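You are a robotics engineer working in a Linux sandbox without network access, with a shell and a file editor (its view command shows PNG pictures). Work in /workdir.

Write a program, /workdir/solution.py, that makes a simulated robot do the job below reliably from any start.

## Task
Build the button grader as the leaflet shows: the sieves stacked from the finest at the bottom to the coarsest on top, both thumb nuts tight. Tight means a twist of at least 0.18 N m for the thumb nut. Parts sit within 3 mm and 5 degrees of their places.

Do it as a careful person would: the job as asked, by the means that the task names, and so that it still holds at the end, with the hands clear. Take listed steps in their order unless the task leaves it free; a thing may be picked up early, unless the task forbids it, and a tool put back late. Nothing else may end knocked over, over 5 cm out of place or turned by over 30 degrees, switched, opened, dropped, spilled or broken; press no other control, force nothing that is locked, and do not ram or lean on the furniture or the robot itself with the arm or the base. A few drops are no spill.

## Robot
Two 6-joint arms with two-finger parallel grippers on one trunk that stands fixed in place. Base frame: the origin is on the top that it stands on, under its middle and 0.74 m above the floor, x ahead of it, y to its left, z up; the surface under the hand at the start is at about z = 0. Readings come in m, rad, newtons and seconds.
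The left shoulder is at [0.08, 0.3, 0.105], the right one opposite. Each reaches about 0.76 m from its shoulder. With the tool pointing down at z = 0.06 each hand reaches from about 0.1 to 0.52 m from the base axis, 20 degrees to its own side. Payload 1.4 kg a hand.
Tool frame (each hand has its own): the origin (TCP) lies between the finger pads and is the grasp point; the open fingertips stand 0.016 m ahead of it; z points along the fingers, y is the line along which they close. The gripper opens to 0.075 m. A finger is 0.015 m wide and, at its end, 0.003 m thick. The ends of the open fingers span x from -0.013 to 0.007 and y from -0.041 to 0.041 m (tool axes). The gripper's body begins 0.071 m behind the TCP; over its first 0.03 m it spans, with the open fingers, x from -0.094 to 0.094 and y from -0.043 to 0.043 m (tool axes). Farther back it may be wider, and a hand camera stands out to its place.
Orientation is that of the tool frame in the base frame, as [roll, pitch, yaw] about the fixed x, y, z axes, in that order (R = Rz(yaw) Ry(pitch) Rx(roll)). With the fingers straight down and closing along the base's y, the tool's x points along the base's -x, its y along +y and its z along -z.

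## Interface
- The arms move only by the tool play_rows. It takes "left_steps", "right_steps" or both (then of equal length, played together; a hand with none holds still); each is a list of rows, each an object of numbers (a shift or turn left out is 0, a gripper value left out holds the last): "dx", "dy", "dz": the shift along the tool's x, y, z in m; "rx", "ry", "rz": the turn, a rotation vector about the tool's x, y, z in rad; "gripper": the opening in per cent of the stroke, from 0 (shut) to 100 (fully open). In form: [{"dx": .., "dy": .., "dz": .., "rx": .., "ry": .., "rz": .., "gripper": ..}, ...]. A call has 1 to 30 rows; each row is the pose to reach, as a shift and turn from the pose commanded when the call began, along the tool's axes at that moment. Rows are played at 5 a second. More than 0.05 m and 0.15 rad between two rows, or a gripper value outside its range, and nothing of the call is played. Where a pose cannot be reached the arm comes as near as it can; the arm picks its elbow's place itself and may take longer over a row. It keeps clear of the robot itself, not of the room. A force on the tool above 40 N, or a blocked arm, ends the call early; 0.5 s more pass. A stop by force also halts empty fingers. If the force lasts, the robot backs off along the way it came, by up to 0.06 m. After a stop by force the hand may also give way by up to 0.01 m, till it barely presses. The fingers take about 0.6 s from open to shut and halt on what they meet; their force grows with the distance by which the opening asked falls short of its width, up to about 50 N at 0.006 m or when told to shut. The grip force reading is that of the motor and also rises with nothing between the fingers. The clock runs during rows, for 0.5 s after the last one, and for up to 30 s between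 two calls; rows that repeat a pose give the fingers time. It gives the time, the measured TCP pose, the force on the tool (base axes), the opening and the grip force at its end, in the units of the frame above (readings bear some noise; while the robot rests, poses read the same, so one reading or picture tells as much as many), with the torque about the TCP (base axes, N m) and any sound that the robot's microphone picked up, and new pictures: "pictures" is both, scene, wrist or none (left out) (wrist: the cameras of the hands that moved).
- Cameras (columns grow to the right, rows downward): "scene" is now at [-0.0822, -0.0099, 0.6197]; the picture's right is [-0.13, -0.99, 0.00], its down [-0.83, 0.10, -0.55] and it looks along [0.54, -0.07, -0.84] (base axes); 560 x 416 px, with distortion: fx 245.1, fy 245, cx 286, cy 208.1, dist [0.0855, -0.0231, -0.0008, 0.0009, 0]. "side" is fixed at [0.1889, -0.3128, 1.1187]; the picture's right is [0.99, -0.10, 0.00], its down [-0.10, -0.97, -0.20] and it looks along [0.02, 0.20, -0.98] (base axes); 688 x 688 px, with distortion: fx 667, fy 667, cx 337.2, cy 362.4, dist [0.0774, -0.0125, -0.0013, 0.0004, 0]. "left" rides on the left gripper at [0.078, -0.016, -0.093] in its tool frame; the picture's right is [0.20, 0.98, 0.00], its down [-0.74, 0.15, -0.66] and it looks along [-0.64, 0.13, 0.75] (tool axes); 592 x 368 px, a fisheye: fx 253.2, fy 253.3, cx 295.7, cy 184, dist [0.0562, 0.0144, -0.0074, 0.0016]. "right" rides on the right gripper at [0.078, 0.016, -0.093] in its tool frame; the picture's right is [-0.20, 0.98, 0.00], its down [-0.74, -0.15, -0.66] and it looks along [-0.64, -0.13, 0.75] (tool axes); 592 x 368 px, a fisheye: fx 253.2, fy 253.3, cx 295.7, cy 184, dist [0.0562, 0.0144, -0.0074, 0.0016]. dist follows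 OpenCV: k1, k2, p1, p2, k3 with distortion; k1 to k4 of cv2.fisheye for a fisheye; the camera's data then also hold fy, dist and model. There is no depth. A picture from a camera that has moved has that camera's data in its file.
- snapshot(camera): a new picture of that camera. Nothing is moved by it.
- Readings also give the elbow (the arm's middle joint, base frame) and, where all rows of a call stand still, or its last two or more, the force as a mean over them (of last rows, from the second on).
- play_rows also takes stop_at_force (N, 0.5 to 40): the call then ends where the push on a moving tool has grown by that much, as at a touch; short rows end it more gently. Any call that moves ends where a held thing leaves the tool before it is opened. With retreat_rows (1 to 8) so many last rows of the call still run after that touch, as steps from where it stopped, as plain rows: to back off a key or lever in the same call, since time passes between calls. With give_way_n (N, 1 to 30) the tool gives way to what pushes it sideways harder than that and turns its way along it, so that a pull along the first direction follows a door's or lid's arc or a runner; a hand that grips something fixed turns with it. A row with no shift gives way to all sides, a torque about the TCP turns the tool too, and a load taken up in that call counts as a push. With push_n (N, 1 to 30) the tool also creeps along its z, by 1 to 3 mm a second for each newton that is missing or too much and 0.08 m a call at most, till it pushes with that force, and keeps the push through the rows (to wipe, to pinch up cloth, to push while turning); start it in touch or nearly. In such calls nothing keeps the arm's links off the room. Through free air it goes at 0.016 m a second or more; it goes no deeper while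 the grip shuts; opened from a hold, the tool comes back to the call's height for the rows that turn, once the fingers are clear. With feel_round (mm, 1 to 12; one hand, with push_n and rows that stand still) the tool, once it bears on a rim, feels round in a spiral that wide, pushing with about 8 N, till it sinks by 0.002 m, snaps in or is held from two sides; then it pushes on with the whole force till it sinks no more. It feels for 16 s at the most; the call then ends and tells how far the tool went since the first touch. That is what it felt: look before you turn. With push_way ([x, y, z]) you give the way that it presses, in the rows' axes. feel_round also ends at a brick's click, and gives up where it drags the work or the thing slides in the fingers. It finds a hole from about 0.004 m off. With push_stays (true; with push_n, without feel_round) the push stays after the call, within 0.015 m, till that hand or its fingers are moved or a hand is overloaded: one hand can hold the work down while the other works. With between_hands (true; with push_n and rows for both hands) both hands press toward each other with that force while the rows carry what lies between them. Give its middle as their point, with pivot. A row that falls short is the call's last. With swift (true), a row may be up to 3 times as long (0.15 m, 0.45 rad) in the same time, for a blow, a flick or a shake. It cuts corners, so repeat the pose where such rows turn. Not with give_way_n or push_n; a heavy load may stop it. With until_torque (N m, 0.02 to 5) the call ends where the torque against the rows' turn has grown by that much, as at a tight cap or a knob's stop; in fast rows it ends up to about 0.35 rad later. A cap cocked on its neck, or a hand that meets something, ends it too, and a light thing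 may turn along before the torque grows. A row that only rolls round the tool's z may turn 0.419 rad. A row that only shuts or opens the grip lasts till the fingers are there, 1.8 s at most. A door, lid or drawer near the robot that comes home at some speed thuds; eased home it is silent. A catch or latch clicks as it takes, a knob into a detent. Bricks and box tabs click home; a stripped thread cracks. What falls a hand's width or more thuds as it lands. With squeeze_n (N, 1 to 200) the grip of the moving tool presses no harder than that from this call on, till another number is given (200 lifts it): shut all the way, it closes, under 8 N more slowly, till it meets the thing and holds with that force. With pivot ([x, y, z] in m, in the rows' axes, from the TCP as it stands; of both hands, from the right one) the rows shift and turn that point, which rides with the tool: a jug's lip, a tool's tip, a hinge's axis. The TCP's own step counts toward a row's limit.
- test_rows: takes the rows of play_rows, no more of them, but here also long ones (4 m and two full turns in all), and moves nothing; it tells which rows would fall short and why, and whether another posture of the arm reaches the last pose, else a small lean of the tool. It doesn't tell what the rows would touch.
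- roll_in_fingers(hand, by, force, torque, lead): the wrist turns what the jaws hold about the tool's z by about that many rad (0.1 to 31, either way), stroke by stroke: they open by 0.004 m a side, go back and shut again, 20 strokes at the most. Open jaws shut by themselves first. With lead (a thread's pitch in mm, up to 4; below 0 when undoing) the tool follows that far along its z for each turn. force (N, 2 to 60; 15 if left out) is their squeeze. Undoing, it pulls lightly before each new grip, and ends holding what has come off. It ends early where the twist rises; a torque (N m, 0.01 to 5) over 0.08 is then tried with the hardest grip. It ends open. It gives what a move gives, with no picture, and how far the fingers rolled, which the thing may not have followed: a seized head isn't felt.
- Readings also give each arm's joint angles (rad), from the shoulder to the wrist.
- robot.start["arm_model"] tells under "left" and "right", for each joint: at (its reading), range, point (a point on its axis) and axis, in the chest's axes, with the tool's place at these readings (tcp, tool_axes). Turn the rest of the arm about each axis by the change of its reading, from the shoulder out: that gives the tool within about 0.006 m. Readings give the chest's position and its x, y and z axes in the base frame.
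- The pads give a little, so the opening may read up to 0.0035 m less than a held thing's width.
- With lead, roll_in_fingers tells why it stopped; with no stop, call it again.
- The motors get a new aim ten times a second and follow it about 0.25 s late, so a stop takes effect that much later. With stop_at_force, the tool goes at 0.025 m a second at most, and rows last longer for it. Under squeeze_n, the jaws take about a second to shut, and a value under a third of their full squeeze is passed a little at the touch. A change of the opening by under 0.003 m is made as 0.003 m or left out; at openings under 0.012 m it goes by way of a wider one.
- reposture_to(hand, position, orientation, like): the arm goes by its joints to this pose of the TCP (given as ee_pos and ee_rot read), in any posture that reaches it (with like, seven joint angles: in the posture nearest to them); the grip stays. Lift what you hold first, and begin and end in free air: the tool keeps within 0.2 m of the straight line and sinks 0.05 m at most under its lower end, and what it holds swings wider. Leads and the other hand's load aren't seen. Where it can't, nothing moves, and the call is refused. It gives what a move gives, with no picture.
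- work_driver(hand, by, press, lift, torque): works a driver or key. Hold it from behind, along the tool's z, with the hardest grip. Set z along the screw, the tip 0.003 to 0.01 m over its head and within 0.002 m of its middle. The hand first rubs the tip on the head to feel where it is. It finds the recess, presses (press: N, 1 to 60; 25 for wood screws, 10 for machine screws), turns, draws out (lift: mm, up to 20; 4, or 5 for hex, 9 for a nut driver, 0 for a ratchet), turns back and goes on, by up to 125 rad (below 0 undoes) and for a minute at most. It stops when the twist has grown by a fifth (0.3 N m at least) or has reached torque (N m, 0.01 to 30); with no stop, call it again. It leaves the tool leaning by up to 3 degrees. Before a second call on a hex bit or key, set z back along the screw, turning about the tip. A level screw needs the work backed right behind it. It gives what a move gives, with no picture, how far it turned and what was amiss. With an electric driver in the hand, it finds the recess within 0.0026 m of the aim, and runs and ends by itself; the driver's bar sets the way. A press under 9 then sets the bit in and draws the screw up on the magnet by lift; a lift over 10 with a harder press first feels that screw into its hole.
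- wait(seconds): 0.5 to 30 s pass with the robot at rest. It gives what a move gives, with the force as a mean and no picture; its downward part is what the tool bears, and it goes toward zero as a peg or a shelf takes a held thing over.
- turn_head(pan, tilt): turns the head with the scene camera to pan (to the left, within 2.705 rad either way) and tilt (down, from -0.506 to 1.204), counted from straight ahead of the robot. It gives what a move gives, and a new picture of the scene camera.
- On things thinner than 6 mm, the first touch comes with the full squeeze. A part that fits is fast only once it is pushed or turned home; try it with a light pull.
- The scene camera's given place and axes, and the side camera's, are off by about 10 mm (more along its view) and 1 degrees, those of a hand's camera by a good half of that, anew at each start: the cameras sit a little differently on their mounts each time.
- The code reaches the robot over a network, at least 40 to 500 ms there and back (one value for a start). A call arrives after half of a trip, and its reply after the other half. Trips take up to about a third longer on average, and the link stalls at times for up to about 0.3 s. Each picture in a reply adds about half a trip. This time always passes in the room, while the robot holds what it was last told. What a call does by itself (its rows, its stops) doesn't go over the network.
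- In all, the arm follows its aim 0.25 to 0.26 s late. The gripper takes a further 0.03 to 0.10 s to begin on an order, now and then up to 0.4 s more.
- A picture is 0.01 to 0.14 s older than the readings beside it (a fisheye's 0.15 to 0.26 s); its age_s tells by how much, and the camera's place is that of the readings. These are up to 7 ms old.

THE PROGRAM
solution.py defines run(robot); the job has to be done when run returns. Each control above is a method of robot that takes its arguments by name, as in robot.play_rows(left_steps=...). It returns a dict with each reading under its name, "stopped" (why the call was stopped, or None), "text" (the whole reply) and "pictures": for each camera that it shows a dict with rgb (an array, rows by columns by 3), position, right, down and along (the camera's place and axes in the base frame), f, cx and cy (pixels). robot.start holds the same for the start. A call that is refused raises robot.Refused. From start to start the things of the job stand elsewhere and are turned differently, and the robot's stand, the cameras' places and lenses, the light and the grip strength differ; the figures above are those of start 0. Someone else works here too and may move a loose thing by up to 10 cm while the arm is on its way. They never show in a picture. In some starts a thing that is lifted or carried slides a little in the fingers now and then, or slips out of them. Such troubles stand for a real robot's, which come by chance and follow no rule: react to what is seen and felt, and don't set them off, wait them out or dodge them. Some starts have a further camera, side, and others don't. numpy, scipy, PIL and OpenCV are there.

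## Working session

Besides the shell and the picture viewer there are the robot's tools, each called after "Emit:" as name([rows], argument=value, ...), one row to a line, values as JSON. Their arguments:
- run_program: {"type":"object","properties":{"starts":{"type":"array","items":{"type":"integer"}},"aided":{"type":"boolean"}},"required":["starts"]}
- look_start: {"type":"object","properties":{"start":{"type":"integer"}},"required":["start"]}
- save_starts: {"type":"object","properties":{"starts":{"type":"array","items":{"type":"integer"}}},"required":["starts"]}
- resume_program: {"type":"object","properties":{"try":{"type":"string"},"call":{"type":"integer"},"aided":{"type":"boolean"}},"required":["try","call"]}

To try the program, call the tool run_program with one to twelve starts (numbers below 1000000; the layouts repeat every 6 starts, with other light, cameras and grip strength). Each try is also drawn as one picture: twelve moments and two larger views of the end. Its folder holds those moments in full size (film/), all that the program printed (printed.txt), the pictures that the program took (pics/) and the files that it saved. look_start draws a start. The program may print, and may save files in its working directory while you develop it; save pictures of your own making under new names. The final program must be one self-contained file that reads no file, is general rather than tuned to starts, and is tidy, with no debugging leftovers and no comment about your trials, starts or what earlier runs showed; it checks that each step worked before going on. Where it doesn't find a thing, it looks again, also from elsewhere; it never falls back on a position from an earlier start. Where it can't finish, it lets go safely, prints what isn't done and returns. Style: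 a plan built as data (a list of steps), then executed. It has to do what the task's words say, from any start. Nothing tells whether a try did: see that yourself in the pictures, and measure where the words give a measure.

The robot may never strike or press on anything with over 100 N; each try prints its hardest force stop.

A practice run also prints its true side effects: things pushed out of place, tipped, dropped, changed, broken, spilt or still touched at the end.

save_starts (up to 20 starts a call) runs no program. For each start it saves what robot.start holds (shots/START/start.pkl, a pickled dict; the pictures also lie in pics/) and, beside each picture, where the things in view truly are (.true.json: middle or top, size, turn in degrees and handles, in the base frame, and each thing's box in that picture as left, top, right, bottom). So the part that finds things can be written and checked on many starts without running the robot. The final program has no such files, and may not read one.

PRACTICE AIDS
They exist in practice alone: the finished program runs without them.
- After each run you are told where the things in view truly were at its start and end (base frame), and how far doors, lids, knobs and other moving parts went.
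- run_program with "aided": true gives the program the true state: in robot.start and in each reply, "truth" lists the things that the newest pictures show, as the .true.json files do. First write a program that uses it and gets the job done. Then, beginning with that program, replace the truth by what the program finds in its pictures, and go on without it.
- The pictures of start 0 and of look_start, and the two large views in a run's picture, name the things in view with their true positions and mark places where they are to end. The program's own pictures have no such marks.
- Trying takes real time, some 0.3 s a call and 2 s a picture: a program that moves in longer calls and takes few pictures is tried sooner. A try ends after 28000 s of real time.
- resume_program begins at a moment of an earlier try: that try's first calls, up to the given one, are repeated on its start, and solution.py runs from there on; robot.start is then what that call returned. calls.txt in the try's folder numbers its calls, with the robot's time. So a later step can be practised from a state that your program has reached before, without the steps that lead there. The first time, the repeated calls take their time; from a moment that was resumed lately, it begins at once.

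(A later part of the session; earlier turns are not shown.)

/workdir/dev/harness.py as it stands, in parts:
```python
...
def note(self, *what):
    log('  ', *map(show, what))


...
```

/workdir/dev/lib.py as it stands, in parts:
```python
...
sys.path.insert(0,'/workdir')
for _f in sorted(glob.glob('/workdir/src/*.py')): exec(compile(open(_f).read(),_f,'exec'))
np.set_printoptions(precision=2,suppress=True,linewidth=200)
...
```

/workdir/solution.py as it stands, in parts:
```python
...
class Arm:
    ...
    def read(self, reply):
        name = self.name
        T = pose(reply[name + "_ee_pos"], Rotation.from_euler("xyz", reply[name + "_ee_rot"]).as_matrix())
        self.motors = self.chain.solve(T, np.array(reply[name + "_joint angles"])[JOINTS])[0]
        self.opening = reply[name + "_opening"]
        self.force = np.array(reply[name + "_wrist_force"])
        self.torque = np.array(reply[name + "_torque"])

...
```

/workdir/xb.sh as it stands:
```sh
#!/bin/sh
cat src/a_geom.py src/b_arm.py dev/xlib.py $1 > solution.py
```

```bash
cd /workdir && cat src/c_shapes.py src/d_view.py
```

```text
# ---------------------------------------------------------------- the parts

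# Hue at a blurred border, full hue, spread of the hue, least and greatest brightness relative to the picture's.
COLOURS = {name: np.array(values, np.float32) for name, values in {
    "yellow": (0.025, -0.12, 0.09, -0.32, 0.04, 0.2, 3.0),
    "green": (-0.13, -0.055, -0.30, -0.22, 0.04, 0.1, 2.0),
    "white": (-0.02, 0.022, 0.0, 0.0, 0.018, 0.65, 5.0),
    "blue": (-0.08, 0.16, -0.12, 0.40, 0.035, 0.1, 2.0),
    "orange": (0.11, -0.04, 0.30, -0.17, 0.04, 0.2, 3.0),
    "red": (0.13, 0.03, 0.50, 0.02, 0.04, 0.1, 2.0),
    "grey": (-0.035, 0.038, -0.015, 0.015, 0.013, 0.35, 2.0),
    "steel": (-0.03, 0.035, 0.0, 0.0, 0.022, 0.4, 5.0),
    "black": (-0.04, 0.05, 0.0, 0.0, 0.035, 0.01, 0.35),
    "glossy": (-0.04, 0.05, 0.0, 0.0, 0.035, 0.01, 0.65),
    "finger": (-0.02, 0.02, 0.0, 0.0, 0.06, 0.01, 0.6),
    "moss": (-0.08, 0.01, -0.11, -0.04, 0.022, 0.2, 0.8),
    "table": (-0.045, 0.055, -0.065, 0.08, 0.02, 0.35, 1.8),
    "wood": (0.04, -0.06, 0.12, -0.14, 0.028, 0.3, 2.0),
    "brass": (0.025, -0.11, 0.10, -0.30, 0.04, 0.15, 3.0)}.items()}
HAIR = 0.2 * MM
# Kinds of edge: where a colour ends, where a top face meets a darker wall, and the outline of a finger.
BORDER, CREASE, FINGER = range(3)


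class Tube:
    """An upright cylinder, hollow if it has an inner radius; sizes in mm."""

    def __init__(self, tint, radius, bottom, top, inner=0.0, x=0.0, crisp=False):
        self.tint, self.crisp = COLOURS[tint], crisp
        self.radius, self.inner, self.bottom, self.top = radius * MM, inner * MM, bottom * MM, top * MM
        self.centre = np.array([x * MM, 0, 0])
        rows = []
        for r, way in ((self.radius, 1), (self.inner, -1))[:2 if inner else 1]:
            out = circle(1.0, 0.0, int(np.clip(r / MM * 2, 16, 80)))
            for z, up in ((self.bottom, -1), (self.top, 1)):
                rows.append(np.stack([self.centre + r * out + z * UP, way * out, 0 * out + up * UP,
                                      np.cross(UP, out) * 2 * np.pi * r / len(out)], 1))
        self.creases = np.vstack(rows)
        rings = [(radius + inner) / 2] if inner else [0.3 * radius, 0.7 * radius]
        self.face = self.centre + np.vstack([circle(r * MM, self.top, 16) for r in rings])

    def flanks(self, eye):
        away = eye - self.centre
        count = int(2 + (self.top - self.bottom) / (4 * MM))
        step = (self.top - self.bottom) / count
        angles = np.arctan2(away[1], away[0]) + np.array([-1, 1]) * np.arccos(min(1.0, self.radius / norm(away[:2])))
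        out = np.repeat(np.stack([np.cos(angles), np.sin(angles), np.zeros(2)], 1), count, 0)
        heights = np.tile(self.bottom + step * (np.arange(count) + 0.5), 2)
        return np.stack([self.centre + self.radius * out + np.outer(heights, UP), out, out, 0 * out + step * UP], 1)

    def blocks(self, eye, points):
        ray = points - eye + 1e-9
        a, b = (self.bottom + HAIR - eye[2]) / ray[:, 2], (self.top - HAIR - eye[2]) / ray[:, 2]
        enter, leave = np.maximum(np.minimum(a, b), 0), np.minimum(np.maximum(a, b), 1)
        start, ray = (eye - self.centre)[:2], ray[:, :2]
        nearest = np.clip(-(ray @ start) / (ray * ray).sum(1), enter, np.maximum(enter, leave))
        least, first, last = (norm(start + t[:, None] * ray) for t in (nearest, enter, leave))
        return (enter < leave) & (least < self.radius - HAIR) & (np.maximum(first, last) > self.inner + HAIR * bool(self.inner))

    def distance(self, points):
        r = norm((points - self.centre)[..., :2])
        side = np.maximum(r - self.radius, self.inner - r if self.inner else -1.0)
        up = np.maximum(points[..., 2] - self.top, self.bottom - points[..., 2])
        return np.hypot(np.maximum(side, 0), np.maximum(up, 0)) + np.minimum(np.maximum(side, up), 0)


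class Slab:
    """A level box about the part's axis; sizes in mm."""

    def __init__(self, tint, length, width, bottom, top):
        self.tint, self.crisp = COLOURS[tint], True
        self.top = top * MM
        self.centre = np.array([0, 0, (bottom + top) / 2]) * MM
        self.half = np.array([length, width, top - bottom]) * MM / 2
        rows = []
        for along, a, b in (np.roll(np.eye(3), k, 0) for k in range(3)):
            count = int(2 + self.half @ along / (2.5 * MM))
            spots = np.outer((2 * np.arange(count) + 1) / count - 1, along)
            for i, j in itertools.product((-1, 1), repeat=2):
                rows.append(np.stack([self.centre + (spots + i * a + j * b) * self.half, 0 * spots + i * a, 0 * spots + j * b,
                                      0 * spots + along * self.half * 2 / count], 1))
        self.creases = np.vstack(rows)
        self.face = self.centre + self.half * np.array(list(itertools.product(np.linspace(-0.9, 0.9, 12), (-0.6, 0, 0.6), (1,))))

    def flanks(self, eye):
        return np.zeros((0, 4, 3))

    def blocks(self, eye, points):
        ray = points - eye + 1e-9
        a, b = (self.centre - self.half + HAIR - eye) / ray, (self.centre + self.half - HAIR - eye) / ray
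        return np.maximum(np.minimum(a, b).max(1), 0) < np.minimum(np.maximum(a, b).min(1), 1)

    def distance(self, points):
        beyond = np.abs(points - self.centre) - self.half
        return norm(np.maximum(beyond, 0)) + np.minimum(beyond.max(-1), 0)


class Shape:
    """A part as solids above its underside; the first solid is the one that it is sought by.

    A top face that is seen at a slope flatter than sheen mirrors the room and has no colour of its own."""

    def __init__(self, *solids, period=0.0, sheen=0.0):
        self.solids = solids
        self.period, self.sheen = period, sheen
        self.corners = np.vstack([s.creases[::3, 0] for s in solids])
        self.height = self.corners[:, 2].max()
        self.radius = norm(self.corners[:, :2]).max()

    def blocks(self, eye, points):
        return np.any([s.blocks(eye, points) for s in self.solids], axis=0)

    def distance(self, points):
        return np.min([s.distance(points) for s in self.solids], axis=0)

    def outline(self, eye):
        """The edges that an eye sees: points, steps along, ways out of the lit side, colours, and kinds."""
        found = []
        for solid in self.solids:
            rows = np.vstack([solid.creases, solid.flanks(eye)])
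            facing = np.einsum("nkj,nj->nk", rows[:, 1:3], unit(eye - rows[:, 0]))
            border = (facing.prod(1) < 0) | (np.arange(len(rows)) >= len(solid.creases))
            lit = (rows[:, 1:3, 2] * facing > 0.1).any(1) & (rows[:, 1:3, 2].max(1) > 0)
            chosen = (border | lit & (facing.min(1) > 0.1)) & ((rows[:, 2, 2] <= 0) | (np.abs(facing[:, 1]) >= self.sheen))
            rows, border, lit = rows[chosen], border[chosen], lit[chosen]
            points, steps, normals = rows[:, 0], rows[:, 3], rows[:, 1] + rows[:, 2]
            out = unit(np.cross(steps, points - eye))
            out *= np.sign((out * (normals - np.outer(2.0 * ~border, UP))).sum(1, keepdims=True))
            past = eye + 4 * (points - eye + 0.005 * out * norm(points - eye)[:, None])
            alike = np.any([other.blocks(eye, past) for other in self.solids if other.tint is solid.tint], axis=0)
            kinds = np.where(border & ~alike, BORDER, CREASE)
            keep = ~self.blocks(eye, points) & ((kinds == BORDER) | lit & solid.crisp)
            found.append(np.c_[points, steps, out, np.tile(solid.tint, (len(points), 1)), kinds][keep])
        return np.split(np.vstack(found), [3, 6, 9], axis=1)


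POST_X, PLATE_TOP, SHOULDER, STUD_TOP, SPIGOT = 86.0, 8.0, 202.0, 237.0, 6.0
SIEVE_COLOURS = ("yellow", "green", "white", "blue", "orange", "red")

BASE = Shape(Slab("moss", 214.2, 127.6, 0, 8.3), Tube("moss", 54.6, 4, 13.5, inner=52.1, crisp=True),
             *(Tube("steel", 7.0, 0, SHOULDER, x=x) for x in (-POST_X, POST_X)),
             *(Tube("steel", 3.8, SHOULDER, STUD_TOP - 0.5, x=x) for x in (-POST_X, POST_X)), period=np.pi)
PAN = Shape(Tube("grey", 49.8, 0.5, 25.2, inner=47.1, crisp=True), Tube("grey", 47.1, 0.5, 3), Tube("grey", 10, 0.5, 3))
LID = Shape(Tube("grey", 49.8, 7, 9, crisp=True), Tube("grey", 45.7, 0, 7), Tube("glossy", 11.9, 9, 27.2))
BAR = Shape(Slab("wood", 207.6, 27.3, 0, 13.9), period=np.pi)
WASHER = Shape(Tube("black", 11.4, 0.2, 9.6, crisp=True))
NUT = Shape(Tube("brass", 15.75, 0.6, 16.9), sheen=0.33)
SIEVES = {tint: Shape(Tube(tint, 49.8, 5.9, 29.5, inner=46.8, crisp=True), Tube(tint, 45.8, 0, 6, inner=42.9)) for tint in SIEVE_COLOURS}


# ---------------------------------------------------------------- pictures

TABLE_HUE = np.array([-0.056, 0.068])
EDGE_BIAS = np.array([0.1, -0.35, 0.0])


class Lens:
    def __init__(self, picture):
        self.focal = np.array([picture["f"], picture.get("fy", picture["f"])])
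        self.centre = np.array([picture["cx"], picture["cy"]])
        self.k = np.array(picture.get("dist", np.zeros(5)), float)
        self.fisheye = picture.get("model") == "fisheye"

    def project(self, points):
        x, y, z, k = points[..., 0], points[..., 1], points[..., 2], self.k
        if self.fisheye:
            r = np.hypot(x, y) + 1e-12
            angle = np.minimum(np.arctan2(r, z), 1.7)
            s = angle * angle
            scale = angle * (1 + s * (k[0] + s * (k[1] + s * (k[2] + s * k[3])))) / r
            return np.stack([x * scale, y * scale], -1) * self.focal + self.centre
        x, y = x / np.maximum(z, MM), y / np.maximum(z, MM)
        s = np.minimum(x * x + y * y, 3.0)
        scale = 1 + s * (k[0] + s * (k[1] + s * k[4]))
        return np.stack([x * scale + 2 * k[2] * x * y + k[3] * (s + 2 * x * x),
                         y * scale + 2 * k[3] * x * y + k[2] * (s + 2 * y * y)], -1) * self.focal + self.centre

    def slopes(self, points):
        """Pixels, and their change with the points."""
        pixels = self.project(points)
        return pixels, np.stack([(self.project(points + 1e-6 * e) - pixels) / 1e-6 for e in np.eye(3)], -1)


def sample(image, pixels):
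    grid = pixels.reshape(len(pixels), -1, 2).astype(np.float32)
    found = cv2.remap(image, grid[..., 0], grid[..., 1], cv2.INTER_LINEAR, borderMode=cv2.BORDER_REPLICATE)
    return found.reshape(pixels.shape[:-1] + image.shape[2:])


def hue_of(rgb):
    return (rgb[..., ::2] - rgb[..., 1:2]) / (rgb.sum(-1, keepdims=True) + 30)


class View:
    """One picture, with the pixels marked that the robot itself does not cover."""

    def __init__(self, picture, camera):
        self.camera = camera
        self.lens = Lens(picture)
        self.rgb = cv2.GaussianBlur(picture["rgb"].astype(np.float32), (0, 0), 0.7)
        self.clear = np.zeros(self.rgb.shape[:2], np.uint8)
        self.clear[3:-3, 3:-3] = 1
        if self.lens.fisheye:
            self.clear &= cv2.circle(0 * self.clear, tuple(map(int, self.lens.centre)), int(1.14 * self.lens.focal[0]), 1, -1)
        self.level = 1.0

    def expose(self):
        self.level = float(np.median(self.rgb.sum(-1)[self.clear > 0])) if self.clear.any() else 1.0

    def pixels(self, points):
        return self.lens.project(apply(inverse(self.camera.pose), points))

    def shows(self, pixels):
        return sample(self.clear, np.round(pixels)) > 0

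    def cover_hull(self, points, margin):
        """Strike out the outline of points given in the camera's own frame."""
        blend = np.linspace(0, 1, 5)[:, None, None, None]
        pixels = self.lens.project((points[:, None] * blend + points[None] * (1 - blend)).reshape(-1, 3))
        hull = cv2.convexHull(np.round(pixels).astype(np.int32))
        cv2.fillConvexPoly(self.clear, hull, 0)
        cv2.polylines(self.clear, [hull], True, 0, 2 * margin)

    def cover_balls(self, centres, radii):
        local = apply(inverse(self.camera.pose), centres)
        for point, radius in zip(local, radii):
            if point[2] > 0.3 * norm(point):
                across = unit(np.cross(point, [0.1, 1.0, 0.0]))
                rim = circle(1.1 * radius, 0.0, 8)[:, :2] @ np.array([across, np.cross(unit(point), across)])
                hull = cv2.convexHull(np.clip(np.round(self.lens.project(point + rim)), -4000, 4000).astype(np.int32))
                cv2.fillConvexPoly(self.clear, hull, 0)

    def likeness(self, rgb, tint):
        """From 0 to 1: how much pixels look like a colour."""
        off, span = hue_of(rgb) - self.camera.cast - tint[..., :2], tint[..., 2:4] - tint[..., :2]
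        off = off - span * np.clip((off * span).sum(-1) / (span * span).sum(-1), 0, 1)[..., None]
        level = (rgb.sum(-1) + 1) / self.level
        beyond = np.log(level / np.clip(level, tint[..., 5], tint[..., 6]))
        return np.exp(-0.5 * ((off * off).sum(-1) / tint[..., 4] ** 2 + (beyond / 0.2) ** 2))

    def strength(self, inside, outside, marks):
        """The step from pixels inside an edge to those outside it, and from 0 to 1 how well their colours suit the edge."""
        crease = marks[..., 7] == CREASE
        step = np.where(crease, np.maximum((inside - outside).sum(-1), 0) / np.sqrt(3), norm(inside - outside))
        return step, self.likeness(inside, marks) * (1 - 0.5 * ~crease * self.likeness(outside, marks))

    def contrast(self, pixels, normals, marks, gap):
        """From 0 to 1: how much pixels look like an edge."""
        inside, outside = sample(self.rgb, pixels - gap * normals), sample(self.rgb, pixels + gap * normals)
        step, suit = self.strength(inside, outside, marks)
        return suit * step / (step + 0.015 * (inside.sum(-1) + outside.sum(-1) + 60))

    def edges(self, pixels, normals, marks, reach):
        """The four likeliest edges on each normal: how far out they lie, and their worth from 0 to 1."""
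        offsets = np.arange(-reach - 2.0, reach + 2.1, 0.5)
        line = pixels[:, None] + offsets[:, None] * normals[:, None]
        sideways = normals[:, None, ::-1] * (1, -1)
        rgb = sum(sample(self.rgb, line + k * sideways) for k in (-1, 0, 1)) / 3
        slope = self.strength(rgb[:, :-4], rgb[:, 4:], marks[:, None])[0] / self.level
        suit = self.strength(rgb[:, :-6], rgb[:, 6:], marks[:, None])[1]
        before, here, after = slope[:, :-2], slope[:, 1:-1], slope[:, 2:]
        worth = (here >= np.maximum(before, after)) * (here > 0.014) * np.sqrt(suit) * here / (here + 0.03)
        finer = np.clip(0.25 * (before - after) / np.minimum(before - 2 * here + after, -1e-6), -0.5, 0.5)
        spots = offsets[3:-3] + finer + EDGE_BIAS[marks[:, 7:].astype(int)]
        best = np.argsort(-worth, axis=1)[:, :4]
        return np.take_along_axis(spots, best, 1), np.take_along_axis(worth * (worth > 0.1), best, 1)
```

```bash
cd /workdir && sed -n 1,290p src/e_scene.py
```

```text
# ---------------------------------------------------------------- where everything is

STATES = 6 * 21
FOUND = 0.45
STARTS = np.random.default_rng(0).normal(size=(100, 9))
OFFSET_SPREAD = np.array([1.0, 2.0, 3.0, 3.0, 2.5, 2.5]) * DEG
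PLAY_SPREAD = np.array([0.22, 0.25, 0.35, 0.4, 0.35, 0.4]) * DEG
LOOSENESS = np.array([0.11, 0.03, 0.03, 0.09, 0.16, 0.12]) * DEG
TABLE_FROM, TABLE_TO, CELL, REACH = np.array([0.0, -0.72]), np.array([0.7, 0.72]), 2 * MM, 0.62


class Filter:
    """A Kalman filter whose state is handed out in blocks of six."""

    def __init__(self):
        self.x, self.P, self.used = np.zeros(STATES), np.zeros((STATES, STATES)), 0

    def allot(self, deviations):
        at = slice(self.used, self.used + 6)
        self.used += 6
        self.loosen(at, deviations)
        return at

    def saved(self):
        return self.x.copy(), self.P.copy()

    def restore(self, saved):
        self.x[:], self.P[:] = saved

    def loosen(self, at, deviations):
        self.P[at, at] += np.diag(np.square(deviations))

    def fade(self, at, kept, deviations):
        self.x[at] *= kept
        self.P[at] *= np.reshape(kept, (-1, 1))
        self.P[:, at] *= kept
        self.loosen(at, deviations * np.sqrt(1 - np.square(kept)))

    def whiten(self, slopes):
        """How slopes @ state, and the whole state, follow from six independent unknowns of deviation 1."""
        shared = self.P @ slopes.T
        variances, axes = np.linalg.eigh(slopes @ shared)
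        deviations = np.sqrt(np.maximum(variances, 1e-12))
        return axes * deviations, shared @ axes / deviations


class Ground:
    pose = np.eye(4)
    slopes = np.zeros((6, STATES))


class Hand:
    """The true place of an arm's tool: its readings, a constant offset of each joint, and a play that comes and goes."""

    def __init__(self, estimate, arm):
        self.arm = arm
        self.offset, self.play = estimate.allot(OFFSET_SPREAD), estimate.allot(PLAY_SPREAD)
        arm.offset, arm.play = estimate.x[self.offset], estimate.x[self.play]

    @property
    def pose(self):
        return self.arm.tool

    @property
    def slopes(self):
        T, J = (a[0] for a in self.arm.chain.jacobian(self.arm.joints))
        slopes = np.zeros((6, STATES))
        slopes[:, self.offset] = slopes[:, self.play] = adjoint(pose(T[:3, 3])) @ J
        return slopes


class Frame:
    """A pose that is estimated relative to a parent."""

    def __init__(self, estimate):
        self.estimate, self.at = estimate, estimate.allot(np.zeros(6))
        self.parent, self.nominal = None, np.eye(4)

    @property
    def local(self):
        return self.nominal @ twist(self.estimate.x[self.at])

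    @property
    def pose(self):
        return self.parent.pose @ self.local

    @property
    def slopes(self):
        slopes = self.parent.slopes.copy()
        slopes[:, self.at] += adjoint(self.pose)
        return slopes

    @property
    def doubt(self):
        return np.sqrt(np.diag(self.estimate.P[self.at, self.at])[:3].max())

    def put(self, parent, local, deviations):
        self.parent, self.nominal = parent, local
        self.estimate.fade(self.at, np.zeros(6), deviations)

    def loosen(self, deviations):
        self.estimate.loosen(self.at, deviations)

    def hang_on(self, parent, yaw=0.0):
        """Stay in place, with axes turned by yaw, but ride with another parent from now on."""
        T, change = self.pose @ flat(0, 0, 0, yaw), np.eye(STATES)
        change[self.at] = adjoint(inverse(T)) @ (self.slopes - parent.slopes)
        self.estimate.P = change @ self.estimate.P @ change.T
        self.estimate.x[self.at] = 0
        self.parent, self.nominal = parent, inverse(parent.pose) @ T

    def expect(self, local, deviations):
        """Take it as known that the pose is near this one."""
        shared = self.estimate.P[:, self.at]
        gain = shared @ np.linalg.inv(shared[self.at] + np.diag(np.square(deviations)))
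        self.estimate.x += gain @ twist_of(inverse(self.local) @ local)
        self.estimate.P -= gain @ shared.T


class Camera(Frame):
    def __init__(self, estimate):
        super().__init__(estimate)
        self.cast = np.zeros(2, np.float32)


class Thing(Frame):
    def __init__(self, estimate, name, shape):
        super().__init__(estimate)
        self.name, self.shape, self.known = name, shape, False

    @property
    def propped(self):
        """Whether it lies on something else than the table."""
        return abs(self.pose[2, 3]) > 1.5 * MM


class Fingers:
    """The edges of a hand's own fingers, by which its camera is calibrated."""

    EDGES = np.array([[[[6.6, -2.8, 15.3], [7.0, -7.5, -11.6]], [[7.0, -7.5, -11.6], [7.1, -25.5, -54.0]],
                       [[7.1, -25.5, -54.0], [6.1, -25.8, -61.1]], [[-4.2, 0.7, 16.1], [-52.8, -2.5, -38.4]]],
                      [[[7.0, 3.5, 12.3], [7.4, 7.4, -11.9]], [[7.4, 7.4, -11.9], [7.0, 23.3, -49.1]],
                       [[7.0, 23.3, -49.1], [5.8, 24.2, -68.5]], [[-4.1, -0.5, 15.2], [-52.5, 2.4, -38.6]]]]) * MM
    HULLS = [np.array([[7, 0, 16], [7, 3, 16], [-4, 0, 16], [-4, 3, 16], [7, 7.5, -12], [7, 0, -12], [-30, 0, -12], [-30, 7.5, -12]]) * MM,
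             np.array([[7, 7.5, -12], [7, 0, -12], [-30, 0, -12], [7, 26, -54], [7, 26, -71], [7, 0, -71], [-53, 0, -38],
                       [-95, 0, -56], [-60, 0, -71], [-50, 26, -60]]) * MM]
    PLATE = np.array([[7, -62, -65], [7, 62, -65], [7, -62, -95], [7, 62, -95], [-60, -62, -65], [-60, 62, -65]]) * MM
    ORIGIN = np.array([-1.4, 0, 0]) * MM

    def __init__(self, hand):
        self.hand, self.shape = hand, self

    @property
    def pose(self):
        return self.hand.pose

    @property
    def slopes(self):
        return self.hand.slopes

    def outline(self, eye):
        arm, rows = self.hand.arm, []
        for way, edges in zip((-1, 1), self.EDGES):
            for (a, b), count, out in zip(edges, (8, 14, 4, 14), (way, way, way, -way)):
                rows += [[p + (0, way * arm.opening / 2, 0), (b - a) / count, (0, out, 0)] for p in between(0.85 * a + 0.15 * b, 0.15 * a + 0.85 * b, count)]
        rows = np.array(rows) * (1, arm.side, 1)
        return rows[:, 0] + self.ORIGIN, rows[:, 1], rows[:, 2], np.tile(np.r_[COLOURS["finger"], FINGER], (len(rows), 1))

    def hulls(self):
        return [self.PLATE] + [(hull + self.ORIGIN + (0, self.hand.arm.opening / 2, 0)) * (1, way, 1) for hull in self.HULLS for way in (-1, 1)]


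class Stack:
    """The base and the parts on it as one rigid thing, for a first loose fit."""

    solids, radius, height = (), BASE.radius, BASE.height

    def __init__(self, base, parts):
        self.base, self.parts, self.shape = base, parts, self

    @property
    def pose(self):
        return self.base.pose

    @property
    def slopes(self):
        return self.base.slopes

    def outline(self, eye):
        found = [np.hstack(self.base.shape.outline(eye))]
        for part in self.parts:
            T = part.local
            points, steps, outs, marks = part.shape.outline(apply(inverse(T), eye))
            found.append(np.c_[apply(T, points), steps @ T[:3, :3].T, outs @ T[:3, :3].T, marks])
        return np.split(np.vstack(found), [3, 6, 9], axis=1)


class Trace:
    """The part of a thing's outline that a view should show."""

    def __init__(self, view, thing, others):
        T, C = thing.pose, view.camera.pose
        points, steps, outs, marks = thing.shape.outline(apply(inverse(T), C[:3, 3]))
        points = apply(T, points)
        pixels, slopes = view.lens.slopes(apply(inverse(C), points))
        slopes = slopes @ C[:3, :3].T
        along, out = (np.einsum("nkj,nj->nk", slopes, v @ T[:3, :3].T) for v in (steps, outs))
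        normals = unit(along[:, ::-1] * (1, -1))
        normals *= np.sign((normals * out).sum(1, keepdims=True))
        push = np.einsum("nk,nkj->nj", normals, slopes)
        sharp = (marks[:, 7] != CREASE) | (norm(push) * MM > 0.8)
        keep = sharp & view.shows(pixels) & ~hidden(C[:3, 3], points, others)
        self.pixels, self.normals, self.marks = pixels[keep], normals[keep], marks[keep]
        self.rows = np.hstack([push, np.cross(points, push)])[keep]
        self.weights = (np.minimum(1.0, norm(along) / 4) * np.where(points[:, 2] < 1.5 * MM, 0.15, 1.0))[keep]
        self.share = keep.sum() / sharp.sum()
        self.slopes = thing.slopes - view.camera.slopes


def consensus(rows, guess, spots, worth, weights, reach):
    """From several starts, the unknowns that put rows @ unknowns on the best of the spots round a guess.

    Gives them, their covariance, and the share of the rows that have found an edge."""
    share, spots, eye = weights / weights.sum(), spots + guess[:, None], np.eye(rows.shape[1])
    weights = weights / 0.35 ** 2
    scatter = np.linalg.cholesky(np.linalg.inv(eye + rows.T @ (share[:, None] * rows) * (4.0 / reach) ** 2))
    unknowns = np.linalg.solve(eye + rows.T @ (weights[:, None] * rows), rows.T @ (weights * guess))
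    unknowns = unknowns + np.vstack([0 * eye[0], STARTS[:int(8 * max(0, reach - 3))] @ scatter.T])
    for width in np.geomspace(max(0.8, reach / 4), 0.8, 6):
        misses = spots - (unknowns @ rows.T)[..., None]
        fits = worth / (1 + (misses / width) ** 2)
        nearest = fits.argmax(2)[..., None]
        fit, miss = (np.take_along_axis(a, nearest, 2)[..., 0] for a in (fits, misses))
        pulls = weights * np.sqrt(fit) / (1 + (miss / width) ** 2) * (0.8 / width) ** 2
        certainty = eye + np.einsum("kn,ni->kin", pulls, rows) @ rows
        step = np.linalg.solve(certainty, ((pulls * miss) @ rows - unknowns)[..., None])[..., 0]
        unknowns = unknowns + step
    best = np.argmax(60 * fit @ share - 0.5 * (unknowns ** 2).sum(1))
    return unknowns[best], np.linalg.inv(certainty[best]), ((fit[best] > 0) & (np.abs(miss[best]) < 1.2)) @ share


def hidden(eye, points, things):
    blocked = np.zeros(len(points), bool)
    for thing in things:
        T = inverse(thing.pose)
        blocked |= thing.shape.blocks(apply(T, eye), apply(T, points))
    return blocked


class Scene:
    """Keeps the cameras' calibration and the parts' poses, and fits them to the outlines in pictures."""

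    def __init__(self, arms):
        self.estimate = Filter()
        self.hands = {name: Hand(self.estimate, arm) for name, arm in arms.items()}
        self.cameras = {name: Camera(self.estimate) for name in HANDS + ("scene",)}
        for name, hand in self.hands.items():
            self.cameras[name].put(hand, hand.arm.mount, spread(6, 10, 0.7, 0.7))
        shapes = {"base": BASE, **SIEVES, "bar": BAR, "lid": LID, "pan": PAN,
                  "left nut": NUT, "right nut": NUT, "left washer": WASHER, "right washer": WASHER}
        self.things = {name: Thing(self.estimate, name, shape) for name, shape in shapes.items()}
        self.base = self.things["base"]

    def moved(self, arm, travel):
        play = self.hands[arm.name].play
        self.estimate.fade(play, np.exp(-travel / (20 * DEG)), PLAY_SPREAD)
        self.estimate.loosen(play, np.minimum(0.5 * travel, LOOSENESS))

    def sort_pairs(self):
        """Name the two washers and the two nuts by the sides on which they lie."""
        for kind in ("washer", "nut"):
            names = [f"{side} {kind}" for side in HANDS]
            pair = sorted((self.things[name] for name in names), key=lambda t: (self.base.pose - t.pose)[1, 3] if t.known else 0.0)
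            for name, thing in zip(names, pair):
                self.things[name], thing.name = thing, name

    def known(self):
        return [thing for thing in self.things.values() if thing.known]

    def placed(self):
        return [thing for thing in self.things.values() if thing.parent is not None]

    def view(self, name, picture):
        camera = self.cameras[name]
        if name == "scene":
            given = pose(picture["position"], nearest_rotation(np.column_stack([picture[k] for k in ("right", "down", "along")])))
            if camera.parent is None or not np.allclose(given, camera.nominal, atol=MM):
                camera.put(Ground, given, spread(8, 14, 0.9, 0.9))
        view = View(picture, camera)
        for other, hand in self.hands.items():
```

```bash
cd /workdir && sed -n 290,540p src/e_scene.py; cat src/f_space.py
```

```text
        for other, hand in self.hands.items():
            centres, radii = balls(hand.arm, hand.arm.joints, hand.arm.opening)
            hulls = [apply(inverse(camera.pose) @ hand.pose, hull) for hull in Fingers(hand).hulls()]
            coarse = np.ones(len(radii), bool)
            if other == name or hand.arm.held and name in HANDS and unit(np.vstack(hulls))[:, 2].min() > 0.2:
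                coarse[ARM_BALLS.stop:None if other == name else -len(GRIPPER_BALLS)] = False
                for hull in hulls:
                    view.cover_hull(hull, 3 if other == name else 2)
            view.cover_balls(centres[0, coarse], radii[coarse] + 4 * MM)
        view.expose()
        return view

    def in_front(self, view, thing):
        """The other things that may hide some of this one."""
        eye = view.camera.pose[:3, 3]

        def cone(t):
            middle = apply(t.pose, UP * t.shape.height / 2) - eye
            size = np.hypot(t.shape.radius, t.shape.height / 2)
            return unit(middle), np.arcsin(size / norm(middle)) if size < norm(middle) else np.pi

        way, width = cone(thing)
        return [t for t in self.known() if t is not thing and np.arccos(np.clip(cone(t)[0] @ way, -1, 1)) < width + cone(t)[1]]

    def best_shift(self, view, trace, radius):
        step = max(1.5, radius / 9)
        shifts = step * np.mgrid[-9:10, -9:10].reshape(2, -1).T
        shifts = shifts[norm(shifts) <= radius]
        some = slice(None, None, 1 + len(trace.pixels) // 70)
        pixels = trace.pixels[some] + shifts[:, None]
        score = (view.contrast(pixels, trace.normals[some], trace.marks[some], max(1.5, 0.7 * step)) * view.shows(pixels)) @ trace.weights[some]
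        return shifts[np.argmax(score * (1 - 0.2 * (norm(shifts) / radius) ** 2))], step

    def align(self, view, thing, others, reaches, shift=np.zeros(2)):
        """Fit the state to a thing's edges; gives the share of them that is there, and the change of the covariance.

        The fit allows for blur, and takes no distance from the size of a small part in the camera's own hand."""
        x, arm = self.estimate.x, view.camera.parent.arm if view.camera.parent is not Ground else None
        prior, sight = x.copy(), np.zeros(3)
        if arm and thing is arm.held and thing.shape.radius < 0.02:
            sight = apply(thing.pose, UP * thing.shape.height / 2) - view.camera.pose[:3, 3]
        for reach in reaches:
            trace = Trace(view, thing, others)
            if len(trace.pixels) < 8:
                return 0.0, 0.0
            root, effect = self.estimate.whiten(trace.slopes)
            spots, worth = view.edges(trace.pixels + shift, trace.normals, trace.marks, reach)
            guess, shift = trace.rows @ trace.slopes @ (x - prior) + trace.normals @ shift, np.zeros(2)
            blurs = 0.3 * np.stack([trace.marks[:, 7] != CREASE, trace.marks[:, 7] == CREASE, trace.rows[:, :3] @ sight / 2], 1)
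            weights = trace.weights * min(1.0, (1.0 if isinstance(thing, Stack) else 16.0) / trace.weights.sum())
            unknowns, doubt, support = consensus(np.c_[trace.rows @ root, blurs], guess, spots, worth, weights, reach)
            x[:] = prior + effect @ unknowns[:6]
        return support, effect @ (np.eye(6) - doubt[:6, :6]) @ effect.T

    def resemblance(self, view, thing, others):
        """How well the faces of a thing have their colours, at the worst."""
        T, eye, worst = thing.pose, view.camera.pose[:3, 3], 1.0
        for solid in thing.shape.solids:
            points = apply(T, solid.face)
            pixels = view.pixels(points)
            seen = view.shows(pixels) & ~hidden(eye, points, others + [thing])
            if seen.mean() > 0.4 and solid.top < 0.1 and unit(eye - points[0]) @ T[:3, 2] > thing.shape.sheen:
                worst = min(worst, view.likeness(sample(view.rgb, pixels[seen]), solid.tint).mean())
        return worst

    def has_its_floor(self, view, thing):
        """The pan and the white sieve differ in little but the mesh."""
        if thing.shape not in (PAN, SIEVES["white"]):
            return True
        points = apply(thing.pose, np.vstack([circle(r * MM, 6 * MM, r) for r in (15, 25, 35)]))
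        pixels = view.pixels(points)
        seen = view.shows(pixels) & ~hidden(view.camera.pose[:3, 3], points, self.in_front(view, thing) + [thing])
        steps = np.diff(np.log(sample(view.rgb, pixels).sum(-1) + 10))[seen[1:] & seen[:-1]]
        return len(steps) > 15 and (steps.std() < 0.09) == (thing.shape is PAN)

    def match(self, view, thing, widest=60.0):
        """Look for a thing where it should be; gives a score from 0 to 1, or None if the view cannot show it."""
        others = self.in_front(view, thing)
        trace = Trace(view, thing, others)
        if trace.weights.sum() < 3.5 or len(trace.pixels) < 10:
            return None
        scatter = trace.rows @ trace.slopes
        radius = min(widest, 2 + 3.5 * np.sqrt(((scatter @ self.estimate.P) * scatter).sum(1).mean()))
        shift, step = self.best_shift(view, trace, radius)
        prior = self.estimate.x.copy()
        support, change = self.align(view, thing, others, [min(radius, 4 + np.ptp(trace.pixels, axis=0).max() / 16, 16.0), 3.0, 2.0], shift)
        score = support * min(1.0, 2.5 * self.resemblance(view, thing, others))
        if score > FOUND:
            self.estimate.P -= change
        else:
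            self.estimate.x[:] = prior
        return score if score > FOUND or trace.share > 0.5 else None

    def match_base(self, view):
        """Like match, led by the parts on the base; a poor fit is tried again with more play in the camera's hand."""
        steady = [thing for thing in self.known() if thing.parent is self.base and thing.doubt < 1.5 * MM]
        hand, before, best = view.camera.parent, self.estimate.saved(), (-1.0, None, None)
        ample = hand is not Ground and Trace(view, self.base, self.in_front(view, self.base)).weights.sum() > 20
        for play in (0, 2, 3) if ample else (0,):
            self.estimate.restore(before)
            if play:
                self.estimate.loosen(hand.play, play * PLAY_SPREAD)
            if steady:
                self.match(view, Stack(self.base, steady))
            score = self.match(view, self.base)
            best = max(best, (max(score or 0.0, FOUND) - 0.03 * play, score, self.estimate.saved()), key=lambda b: b[0])
            if best[0] > 0.7:
                break
        self.estimate.restore(best[2])
        return best[1]

    def built(self):
        """The base, what is on it, and what the hands hold."""
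        return [thing for thing in self.known() if thing is self.base or thing.parent is not Ground]

    def observe(self, view, things):
        """Fit those of the things that a view shows; gives their scores."""
        scores = {thing: self.match_base(view) if thing is self.base else self.match(view, thing) for thing in things}
        return {thing: score for thing, score in scores.items() if score is not None}

    def inspect(self, view, search):
        """Fit all that a view shows, and seek the loose things that are gone from their places, or all that are lost."""
        scores, eye = self.observe(view, self.known()), view.camera.pose[:3, 3]
        gone = [thing for thing, score in scores.items()
                if score < 0.25 and thing not in self.built() and unit(eye - thing.pose[:3, 3])[2] > 0.5]
        for thing in gone:
            self.lose(thing)
        for thing in self.things.values():
            if not thing.known and (search or thing in gone):
                scores[thing] = self.search(view, thing, search)
        return scores

    def drift(self):
        """Allow for what may have shifted since the last look."""
        for thing in self.known():
            if thing is self.base:
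                thing.loosen(spread(0.15, 0.0, 0.0, 0.05))
            elif thing.parent is Ground:
                thing.loosen(spread(0.3, 0.0, 0.0, 0.2 * bool(thing.shape.period)))

    def lose(self, thing):
        """Mark a thing as to be sought; till it is found, the place where it would come to rest counts as taken."""
        place, thing.known = flat(*thing.pose[:2, 3], 0.0, yaw_of(thing.pose)), False
        heights = np.arange(0.0, thing.pose[2, 3] + 10 * MM, 2 * MM)
        column = apply(place, thing.shape.corners * (1, 1, 0)) + heights[:, None, None] * UP
        gaps = [t.shape.distance(apply(inverse(t.pose), column)).min(1) for t in self.known() if t.parent is not thing]
        rest = heights[np.min(gaps + [1 + heights], axis=0) < MM].max(initial=0.0)
        thing.put(Ground, raised(place, rest), np.zeros(6))

    def calibrate(self, name, picture):
        """Fit a hand camera's mount to the fingers, seen against a plain background."""
        view, prior = View(picture, self.cameras[name]), self.estimate.x.copy()
        view.expose()
        support, change = self.align(view, Fingers(self.hands[name]), [], [36.0, 28.0, 20.0, 12.0, 8.0, 5.0, 3.0, 2.0])
        if support > 0.7:
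            self.estimate.P -= change
        else:
            self.estimate.x[:] = prior
        return support

    def plan_view(self, view, height):
        """The picture as seen from above at a height, and the cells of it that nothing known takes up."""
        grid = np.stack(np.meshgrid(*(np.arange(a, b, CELL) for a, b in zip(TABLE_FROM, TABLE_TO)), [height], indexing="ij"), -1)[:, :, 0]
        pixels, eye = view.pixels(grid), view.camera.pose[:3, 3]
        free = view.clear.copy()
        for thing in self.known():
            for solid in thing.shape.solids:
                hull = np.clip(view.pixels(apply(thing.pose, solid.creases[::3, 0])), -4000, 4000)
                cv2.fillConvexPoly(free, cv2.convexHull(np.round(hull).astype(np.int32)), 0)
        usable = (norm(grid[..., :2] - eye[:2]) < 2.5 * (eye[2] - height)) & (norm(grid[..., :2]) > 0.08)
        off = np.array([grid[..., :2] - hand.arm.chain.foot for hand in self.hands.values()])
        usable &= (np.abs(off) > (0.05, 0.115)).any(-1).all(0) & (norm(off).min(0) < REACH)
        return grid, sample(view.rgb, pixels), (sample(free, np.round(pixels)) > 0) & usable

    def balance(self, view):
        """Take a camera's colour cast from the table top."""
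        _, rgb, free = self.plan_view(view, 0.0)
        off = hue_of(rgb[free]) - TABLE_HUE
        off = off[norm(off) < 0.045]
        if len(off) > 2000:
            view.camera.cast = np.median(off, axis=0).astype(np.float32)

    def candidates(self, view, shape, count=3):
        solid = shape.solids[0]
        grid, rgb, free = self.plan_view(view, solid.top)
        likeness = (view.likeness(rgb, solid.tint) * free).astype(np.float32)
        reach = int(shape.radius / CELL) + 10
        around = np.stack(np.meshgrid(*[np.arange(-reach, reach + 1) * CELL] * 2, [solid.top - HAIR], indexing="ij"), -1)[:, :, 0]
        yaws, scores = np.arange(0, shape.period + 1e-3, 7.5 * DEG), []
        for yaw in yaws:
            distance = solid.distance(apply(flat(0, 0, 0, -yaw), around))
            face, halo = distance < 0.5 * MM, (distance > 6 * MM) & (distance < 16 * MM)
            scores.append(cv2.filter2D(likeness, -1, face / face.sum() - 0.8 * halo / halo.sum(), borderType=cv2.BORDER_CONSTANT))
        border = (distance > 4 * MM) & (norm(around[..., :2]) > shape.solids[0].face[:, 0].max() * (not shape.period))
        table, seen = (cv2.filter2D(layer.astype(np.float32), -1, border / border.sum(), borderType=cv2.BORDER_CONSTANT)
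                       for layer in (view.likeness(rgb, COLOURS["table"]) * free, free))
        score, found = np.max(scores, axis=0) * (table > 0.35 * seen + 0.08), []
        while len(found) < count and score.max() > 0.12:
            at = np.unravel_index(score.argmax(), score.shape)
            found.append(flat(*grid[at][:2], 0.0, yaws[np.argmax([s[at] for s in scores])]))
            score[norm(grid - grid[at]) < 0.02] = 0
        return found

    def askew(self, thing):
        """Poses in which a lost thing may have come to lie on other things."""
        (x, y, z), yaw = thing.pose[:3, 3], yaw_of(thing.pose)
        leans = np.vstack([0 * UP, circle(14 * DEG, 0.0, 6), circle(28 * DEG, 0.0, 10)])[:1 if thing.shape.radius < 0.02 else None]
        poses = [pose((x, y, max(PLATE_TOP * MM, thing.shape.radius * norm(lean))), turn(lean)) for lean in leans]
        poses += [pose((x, y, z), turn(lean)) for lean in leans if z > 25 * MM]
        return [T @ flat(0, 0, 0, yaw) for T in poses]

    def has_room(self, thing):
        """Whether a thing keeps out of the table and of the other things."""
        points = apply(thing.pose, thing.shape.corners)
        gaps = [t.shape.distance(apply(inverse(t.pose), points)) for t in self.known()]
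        return points[:, 2].min() > -8 * MM and all((gap < 0).mean() < 0.25 for gap in gaps)

    def try_out(self, view, thing, guesses, vague, widest, share):
        """Put a thing at the best of the guesses that show at least a share of it and fit well; gives its score, or 0."""
        before = self.estimate.saved()
        best = (0.6, thing.parent, thing.nominal, before)
        for guess in guesses:
            thing.put(Ground, guess, vague)
            score = self.match(view, thing, widest) or 0.0
            trace = Trace(view, thing, self.in_front(view, thing))
            if score > FOUND and trace.share > share and self.has_its_floor(view, thing) and self.has_room(thing):
                chance = 1.4 / max(4.0, trace.weights.sum())
                best = max(best, (score - chance, Ground, guess, self.estimate.saved()), key=lambda b: b[0])
            self.estimate.restore(before)
        score, thing.parent, thing.nominal, state = best
        self.estimate.restore(state)
        thing.known = state is not before
        return score * thing.known

    def search(self, view, thing, thorough):
        """Look for a thing all over the table, and from close by also askew where it was lost; gives its score, or 0."""
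        turned = bool(thing.shape.period)
        score = self.try_out(view, thing, self.candidates(view, thing.shape), spread(25, 0.1, 0.1, 6 * turned), 8.0, 0.0)
        if thorough and not score and thing.parent and thing is not self.base:
            away = view.camera.pose[:3, 3] - thing.pose[:3, 3]
            if norm(away) < min(0.3, 4 * away[2]):
                return self.try_out(view, thing, self.askew(thing), spread(20, 10, 7, 15 * turned), 60.0, 0.4)
        return score

# ---------------------------------------------------------------- keeping clear

FINGER_BALLS = np.array([(x, thick / 2, z, r) for z, thick, r, xs in (
    (13, 3, 3, (-1.5, 4)), (7, 4, 3.5, (-8, -2, 4)), (-2, 6, 4.5, (-16, -7, 3)), (-13, 8, 5.5, (-26, -17, -8, 2)),
    (-27, 13, 8, (-36, -25, -13, -1)), (-43, 20, 11, (-55, -38, -21, -4)), (-61, 25, 13, (-84, -65, -46, -26, -6)))
    for x in xs]) * MM
GRIPPER_BALLS = np.array([(x, y, -82, 14) for x in (-83, -58, -31, -5) for y in (-30, 0, 30)]
                         + [(-44, 0, z, 31) for z in (-112, -137, -162, -187)] + [(-82, 0, -102, 16)]
                         + [(x, -x / 6, -124, 9) for x in (-5, 13, 31, 49, 67)] + [(92, -16, -117, 21)]) * MM
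ARM_BALLS = slice(0, 21)
LEVERS = np.array([0.35, 0.35, 0.3, 0.2, 0.2, 0.1])
LEAFLET_SIDE = 0.42


def arm_balls(chain):
    """Balls round an arm's links at its reference posture: the link of each, its centre and its radius."""
    foot, shoulder, elbow, wrist, swivel, _ = chain.points
    forearm, pitch, ahead = unit(wrist - elbow), chain.axes[2], chain.axes[4]
    crook = elbow + 0.06 * (0.24 * forearm + 0.97 * np.cross(forearm, pitch))
    return ([(0, foot * (1, 1, 0) + 0.03 * UP, 0.05), (0, shoulder, 0.055)]
            + [(1, p, 0.037) for p in between(shoulder, elbow, 7)[1:-1]] + [(1, elbow, 0.055)]
            + [(2, p, 0.036) for p in between(crook, wrist, 9)[:-1]] + [(2, wrist, 0.042)]
            + [(3, (wrist + swivel) / 2, 0.036), (3, swivel + 0.01 * ahead, 0.036), (3, swivel + 0.036 * ahead, 0.038),
               (4, swivel - 0.04 * ahead, 0.036)])


def balls(arm, q, opening):
    """Centres of the balls round an arm and its hand, for each posture, and their radii."""
    links, centres, radii = map(np.array, zip(*arm_balls(arm.chain)))
    finger = FINGER_BALLS + (0, opening / 2, 0, 0)
    hand = np.vstack([finger, finger * (1, -1, 1, 1), GRIPPER_BALLS * (1, arm.side, 1, 1)])
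    links = np.r_[links, np.full(len(hand), 5)]
    centres = np.vstack([centres, apply(arm.chain.tool, hand[:, :3])])
    frames = arm.chain.links(q)[:, links]
    return np.einsum("nkab,kb->nka", frames[..., :3, :3], centres) + frames[..., :3, 3], np.r_[radii, hand[:, 3]]


class Space:
    """Tells how near an arm comes to anything, and finds ways round."""

    MARGIN = 20 * MM
    WALL_X = 0.7
    POLE = [((0.0, 0.0, 0.0), 0.055)] + [(p, 0.04) for p in between((0, 0, 0.05), (-0.07, 0, 0.65), 14)]

    def __init__(self, scene):
        self.scene = scene
        self.random = np.random.default_rng(0)

    def body(self, arm, q, opening):
        """The balls round an arm and round what it holds."""
        centres, radii = balls(arm, q, opening)
        if arm.held:
            points = apply(arm.held.local, arm.held.shape.corners[::1 + len(arm.held.shape.corners) // 90])
            T = arm.chain.forward(np.atleast_2d(q))
            centres = np.hstack([centres, np.einsum("nab,kb->nka", T[:, :3, :3], points) + T[:, None, :3, 3]])
            radii = np.r_[radii, np.full(len(points), 3 * MM)]
        return centres, radii

    def gauge(self, arm, q, opening, ignore=None, alone=False):
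        """For each posture: the least gap to anything, and how far out the arm leans toward the leaflet's side.

        At a part that is to be gripped, the fingertips may come close to the table or plate under it."""
        centres, radii = balls(arm, q, opening) if ignore else self.body(arm, q, opening)
        centres, radii = centres[:, 2:], radii[2:]
        x, z, tips = centres[..., 0], centres[..., 2], self.MARGIN * (radii < 6 * MM) * bool(ignore)
        gaps = np.minimum(z + tips, self.WALL_X - x)
        for thing in self.scene.placed():
            if thing is not ignore and not isinstance(thing.parent, Hand):
                local = apply(inverse(thing.pose), centres)
                if ignore and ignore.propped and thing is self.scene.base:
                    local[..., 2] += tips * (z < 30 * MM)
                near = (norm(local[..., :2]) < thing.shape.radius + 0.09) & (local[..., 2] < thing.shape.height + 0.09)
                gaps[near] = np.minimum(gaps[near], thing.shape.distance(local[near]))
        fixed = [np.r_[centre, radius] for centre, radius in self.POLE]
        for hand in self.scene.hands.values():
            if hand.arm is not arm:
                others, sizes = self.body(hand.arm, hand.arm.rest if alone else hand.arm.joints, hand.arm.opening)
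                fixed += list(np.c_[others[0], np.maximum(sizes, 12 * MM) + 12 * MM][(sizes > 8 * MM) | (np.arange(len(sizes)) % 4 == 0)])
        fixed = np.array(fixed)
        gaps = np.minimum(gaps, (cdist(centres.reshape(-1, 3), fixed[:, :3]) - fixed[:, 3]).min(1).reshape(gaps.shape))
        outer = centres[:, ARM_BALLS.stop - 2:]
        gaps[:, ARM_BALLS.stop - 2:] = np.minimum(gaps[:, ARM_BALLS.stop - 2:], np.hypot(
            norm(outer[..., :2] - arm.chain.foot), np.maximum(outer[..., 2] - 0.11, 0)) - 0.055)
        gaps[:, ARM_BALLS.stop - 2:] = np.minimum(gaps[:, ARM_BALLS.stop - 2:], norm(outer[:, :, None] - centres[:, None, :4]).min(2) - 0.04)
        return (gaps - radii).min(1), np.where(z - radii < 0.29, x + radii - 0.6 * z, 0).max(1)

    def sprouts(self, arm, nodes, goals):
        """A short step from each posture: toward its goal, upward, or by chance, mostly without turning the tool."""
        count = len(nodes)
        kind = self.random.uniform(size=(count, 1))
        shift = unit(self.random.normal(size=(count, 3)) + 6 * UP * (kind < 0.45)) * self.random.uniform(0.015, 0.05, (count, 1))
        spin = self.random.normal(0, (0.05, 0.05, 0.15), (count, 3)) * (self.random.uniform(size=(count, 1)) < 0.5)
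        steps = np.linalg.solve(arm.chain.jacobian(nodes)[1], np.hstack([shift, spin])[..., None])[..., 0]
        steps = np.where(kind < 0.2, goals - nodes, steps)
        steps = steps / np.maximum(1, norm(steps * LEVERS) / 0.07)[:, None]
        return np.clip(nodes + steps, np.minimum(nodes, arm.chain.low + arm.error + 4 * DEG),
                       np.maximum(nodes, arm.chain.high + arm.error - 4 * DEG))

    def route(self, arm, goal, opening):
        """A joint path from where the arm is to a posture, with as wide a margin as can be had."""
        for rounds, margin in ((16, self.MARGIN), (30, 0.7 * self.MARGIN), (60, 0.5 * self.MARGIN)):
            path = self.search(arm, np.array([arm.joints, goal]), opening, rounds, margin)
            if path:
                return path
        raise Trouble(f"there is no clear way for the {arm.name} hand")

    def search(self, arm, ends, opening, rounds, margin):
        """Grow a tree of free postures from each end till the two can be joined."""
        gaps, leans = self.gauge(arm, ends, opening)

        def free(q):
            gap, lean = self.gauge(arm, q, opening)
            needed = np.minimum(margin, (np.minimum(gaps - 2 * MM, 0.7 * margin) + 0.05 * cdist(q * LEVERS, ends * LEVERS)).min(1))
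            return (gap > needed) & (lean < max(LEAFLET_SIDE, leans.max() + 0.01))

        def passable(a, b):
            way = between(a, b, int(3 + norm((a - b) * LEVERS) / 0.012))
            return free(way[2::4]).all() and free(way).all()

        def shortened(path):
            if len(path) == 1:
                return []
            far = next(k for k in range(len(path) - 1, 0, -1) if k == 1 or passable(path[0], path[k]))
            return [path[far]] + shortened(path[far:])

        def branch(k):
            return [nodes[k]] + (branch(parents[k]) if k > 1 else [])

        nodes, parents, sides, tries = ends, np.arange(2), np.arange(2), np.zeros(2)
        for _ in range(rounds):
            apart = cdist(nodes * LEVERS, nodes * LEVERS) + 9 * (sides[:, None] == sides)
            for _ in range(min(4, len(nodes) - 1)):
                a, b = np.unravel_index((apart * (1 + tries[:, None] + tries)).argmin(), apart.shape)
                if passable(nodes[a], nodes[b]):
                    return shortened((branch(a)[::-1] + branch(b))[::1 - 2 * sides[a]])
                tries[[a, b]] += 1
            places = arm.chain.forward(nodes)[:, :3, 3]
            chance = np.exp(-apart.min(1) / 0.15) / (cdist(places, places) < 0.03).sum(1) ** 3.0
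            picks = self.random.choice(len(nodes), 40, p=chance / np.bincount(sides, chance)[sides] / 2)
            new = self.sprouts(arm, nodes[picks], nodes[apart[picks].argmin(1)])
            for share in (1.0, 0.33, 0.67):
                sound = free(share * new + (1 - share) * nodes[picks]) if len(new) else slice(None)
                picks, new = picks[sound], new[sound]
            nodes, parents, sides = np.vstack([nodes, new]), np.r_[parents, picks], np.r_[sides, sides[picks]]
            tries = np.r_[tries, np.zeros(len(new))]
        return None

    def merit(self, arm, poses, opening, ignore=None, alone=False, outmost=LEAFLET_SIDE):
        """How good tool poses are for working: at most 2, and below 0 where the arm cannot be."""
        if not len(poses):
            return np.zeros(0)
        q, room = arm.reach(np.array(poses))
        merit, able = np.full(len(q), -1.0), room > 2.5 * DEG
        if able.any():
            gap, lean = self.gauge(arm, q[able], opening, ignore, alone)
            worth = np.sqrt(np.clip(gap / self.MARGIN, 0, 1)) + np.sqrt(np.minimum(room[able] / (15 * DEG), 1))
            merit[able] = np.where(gap > 3 * MM, worth / (1 + np.maximum(lean - outmost, 0) / 0.03), -1.0)
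        return merit
```

```bash
cd /workdir && cat > build.sh <<'EOF'
#!/bin/sh
# usage: build.sh            -> final solution
#        build.sh "dict(...)" -> with the development harness
cd /workdir
if [ -n "$1" ]; then
  cat src/*.py > solution.py
  printf '\nCONFIG = %s\n' "$1" >> solution.py; cat dev/harness.py $2 >> solution.py
else
python3 - <<'PY'
import glob, re
text = "\n\n\n".join(open(f).read().strip("\n") for f in sorted(glob.glob("src/*.py"))) + "\n"
text = re.sub(r"\n\n    def note\(self, \*what\):\n        pass", "", text)
text = re.sub(r"(?m)^ +self\.note\(.*\n", "", text)
text = re.sub(r"\n{4,}", "\n\n\n", text)
assert "note(" not in text
open("solution.py", "w").write(text)
PY
fi
python3 -m py_compile solution.py
EOF
./build.sh; head -30 solution.py; wc solution.py; awk 'length>140' solution.py | wc -l; awk 'length>130' solution.py | wc -l; ls; ls shots | head -30; ls view | head -50
```

```text
import itertools

import cv2
import numpy as np
from scipy.spatial.distance import cdist
from scipy.spatial.transform import Rotation

MM = 1e-3
DEG = np.pi / 180
HANDS = ("left", "right")
UP = np.array([0.0, 0.0, 1.0])


class Trouble(Exception):
    """A step did not work."""


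# ---------------------------------------------------------------- geometry

def pose(position=(0, 0, 0), rotation=None):
    T = np.eye(4)
    T[:3, 3] = position
    if rotation is not None:
        T[:3, :3] = rotation
    return T


def turn(vector):
    return cv2.Rodrigues(np.array(vector, float))[0]

 1994 12192 99602 solution.py
6
16
__pycache__
build.sh
dev
lg.sh
mont.py
pics
runs
shots
solution.py
src
start0
view
xb.sh
0
1
10
11
12
13
14
15
16
17
18
19
2
3
4
5
6
7
8
9
a.png
b.png
m.png
m1.png
m2.png
scenes.png
sides.png
```

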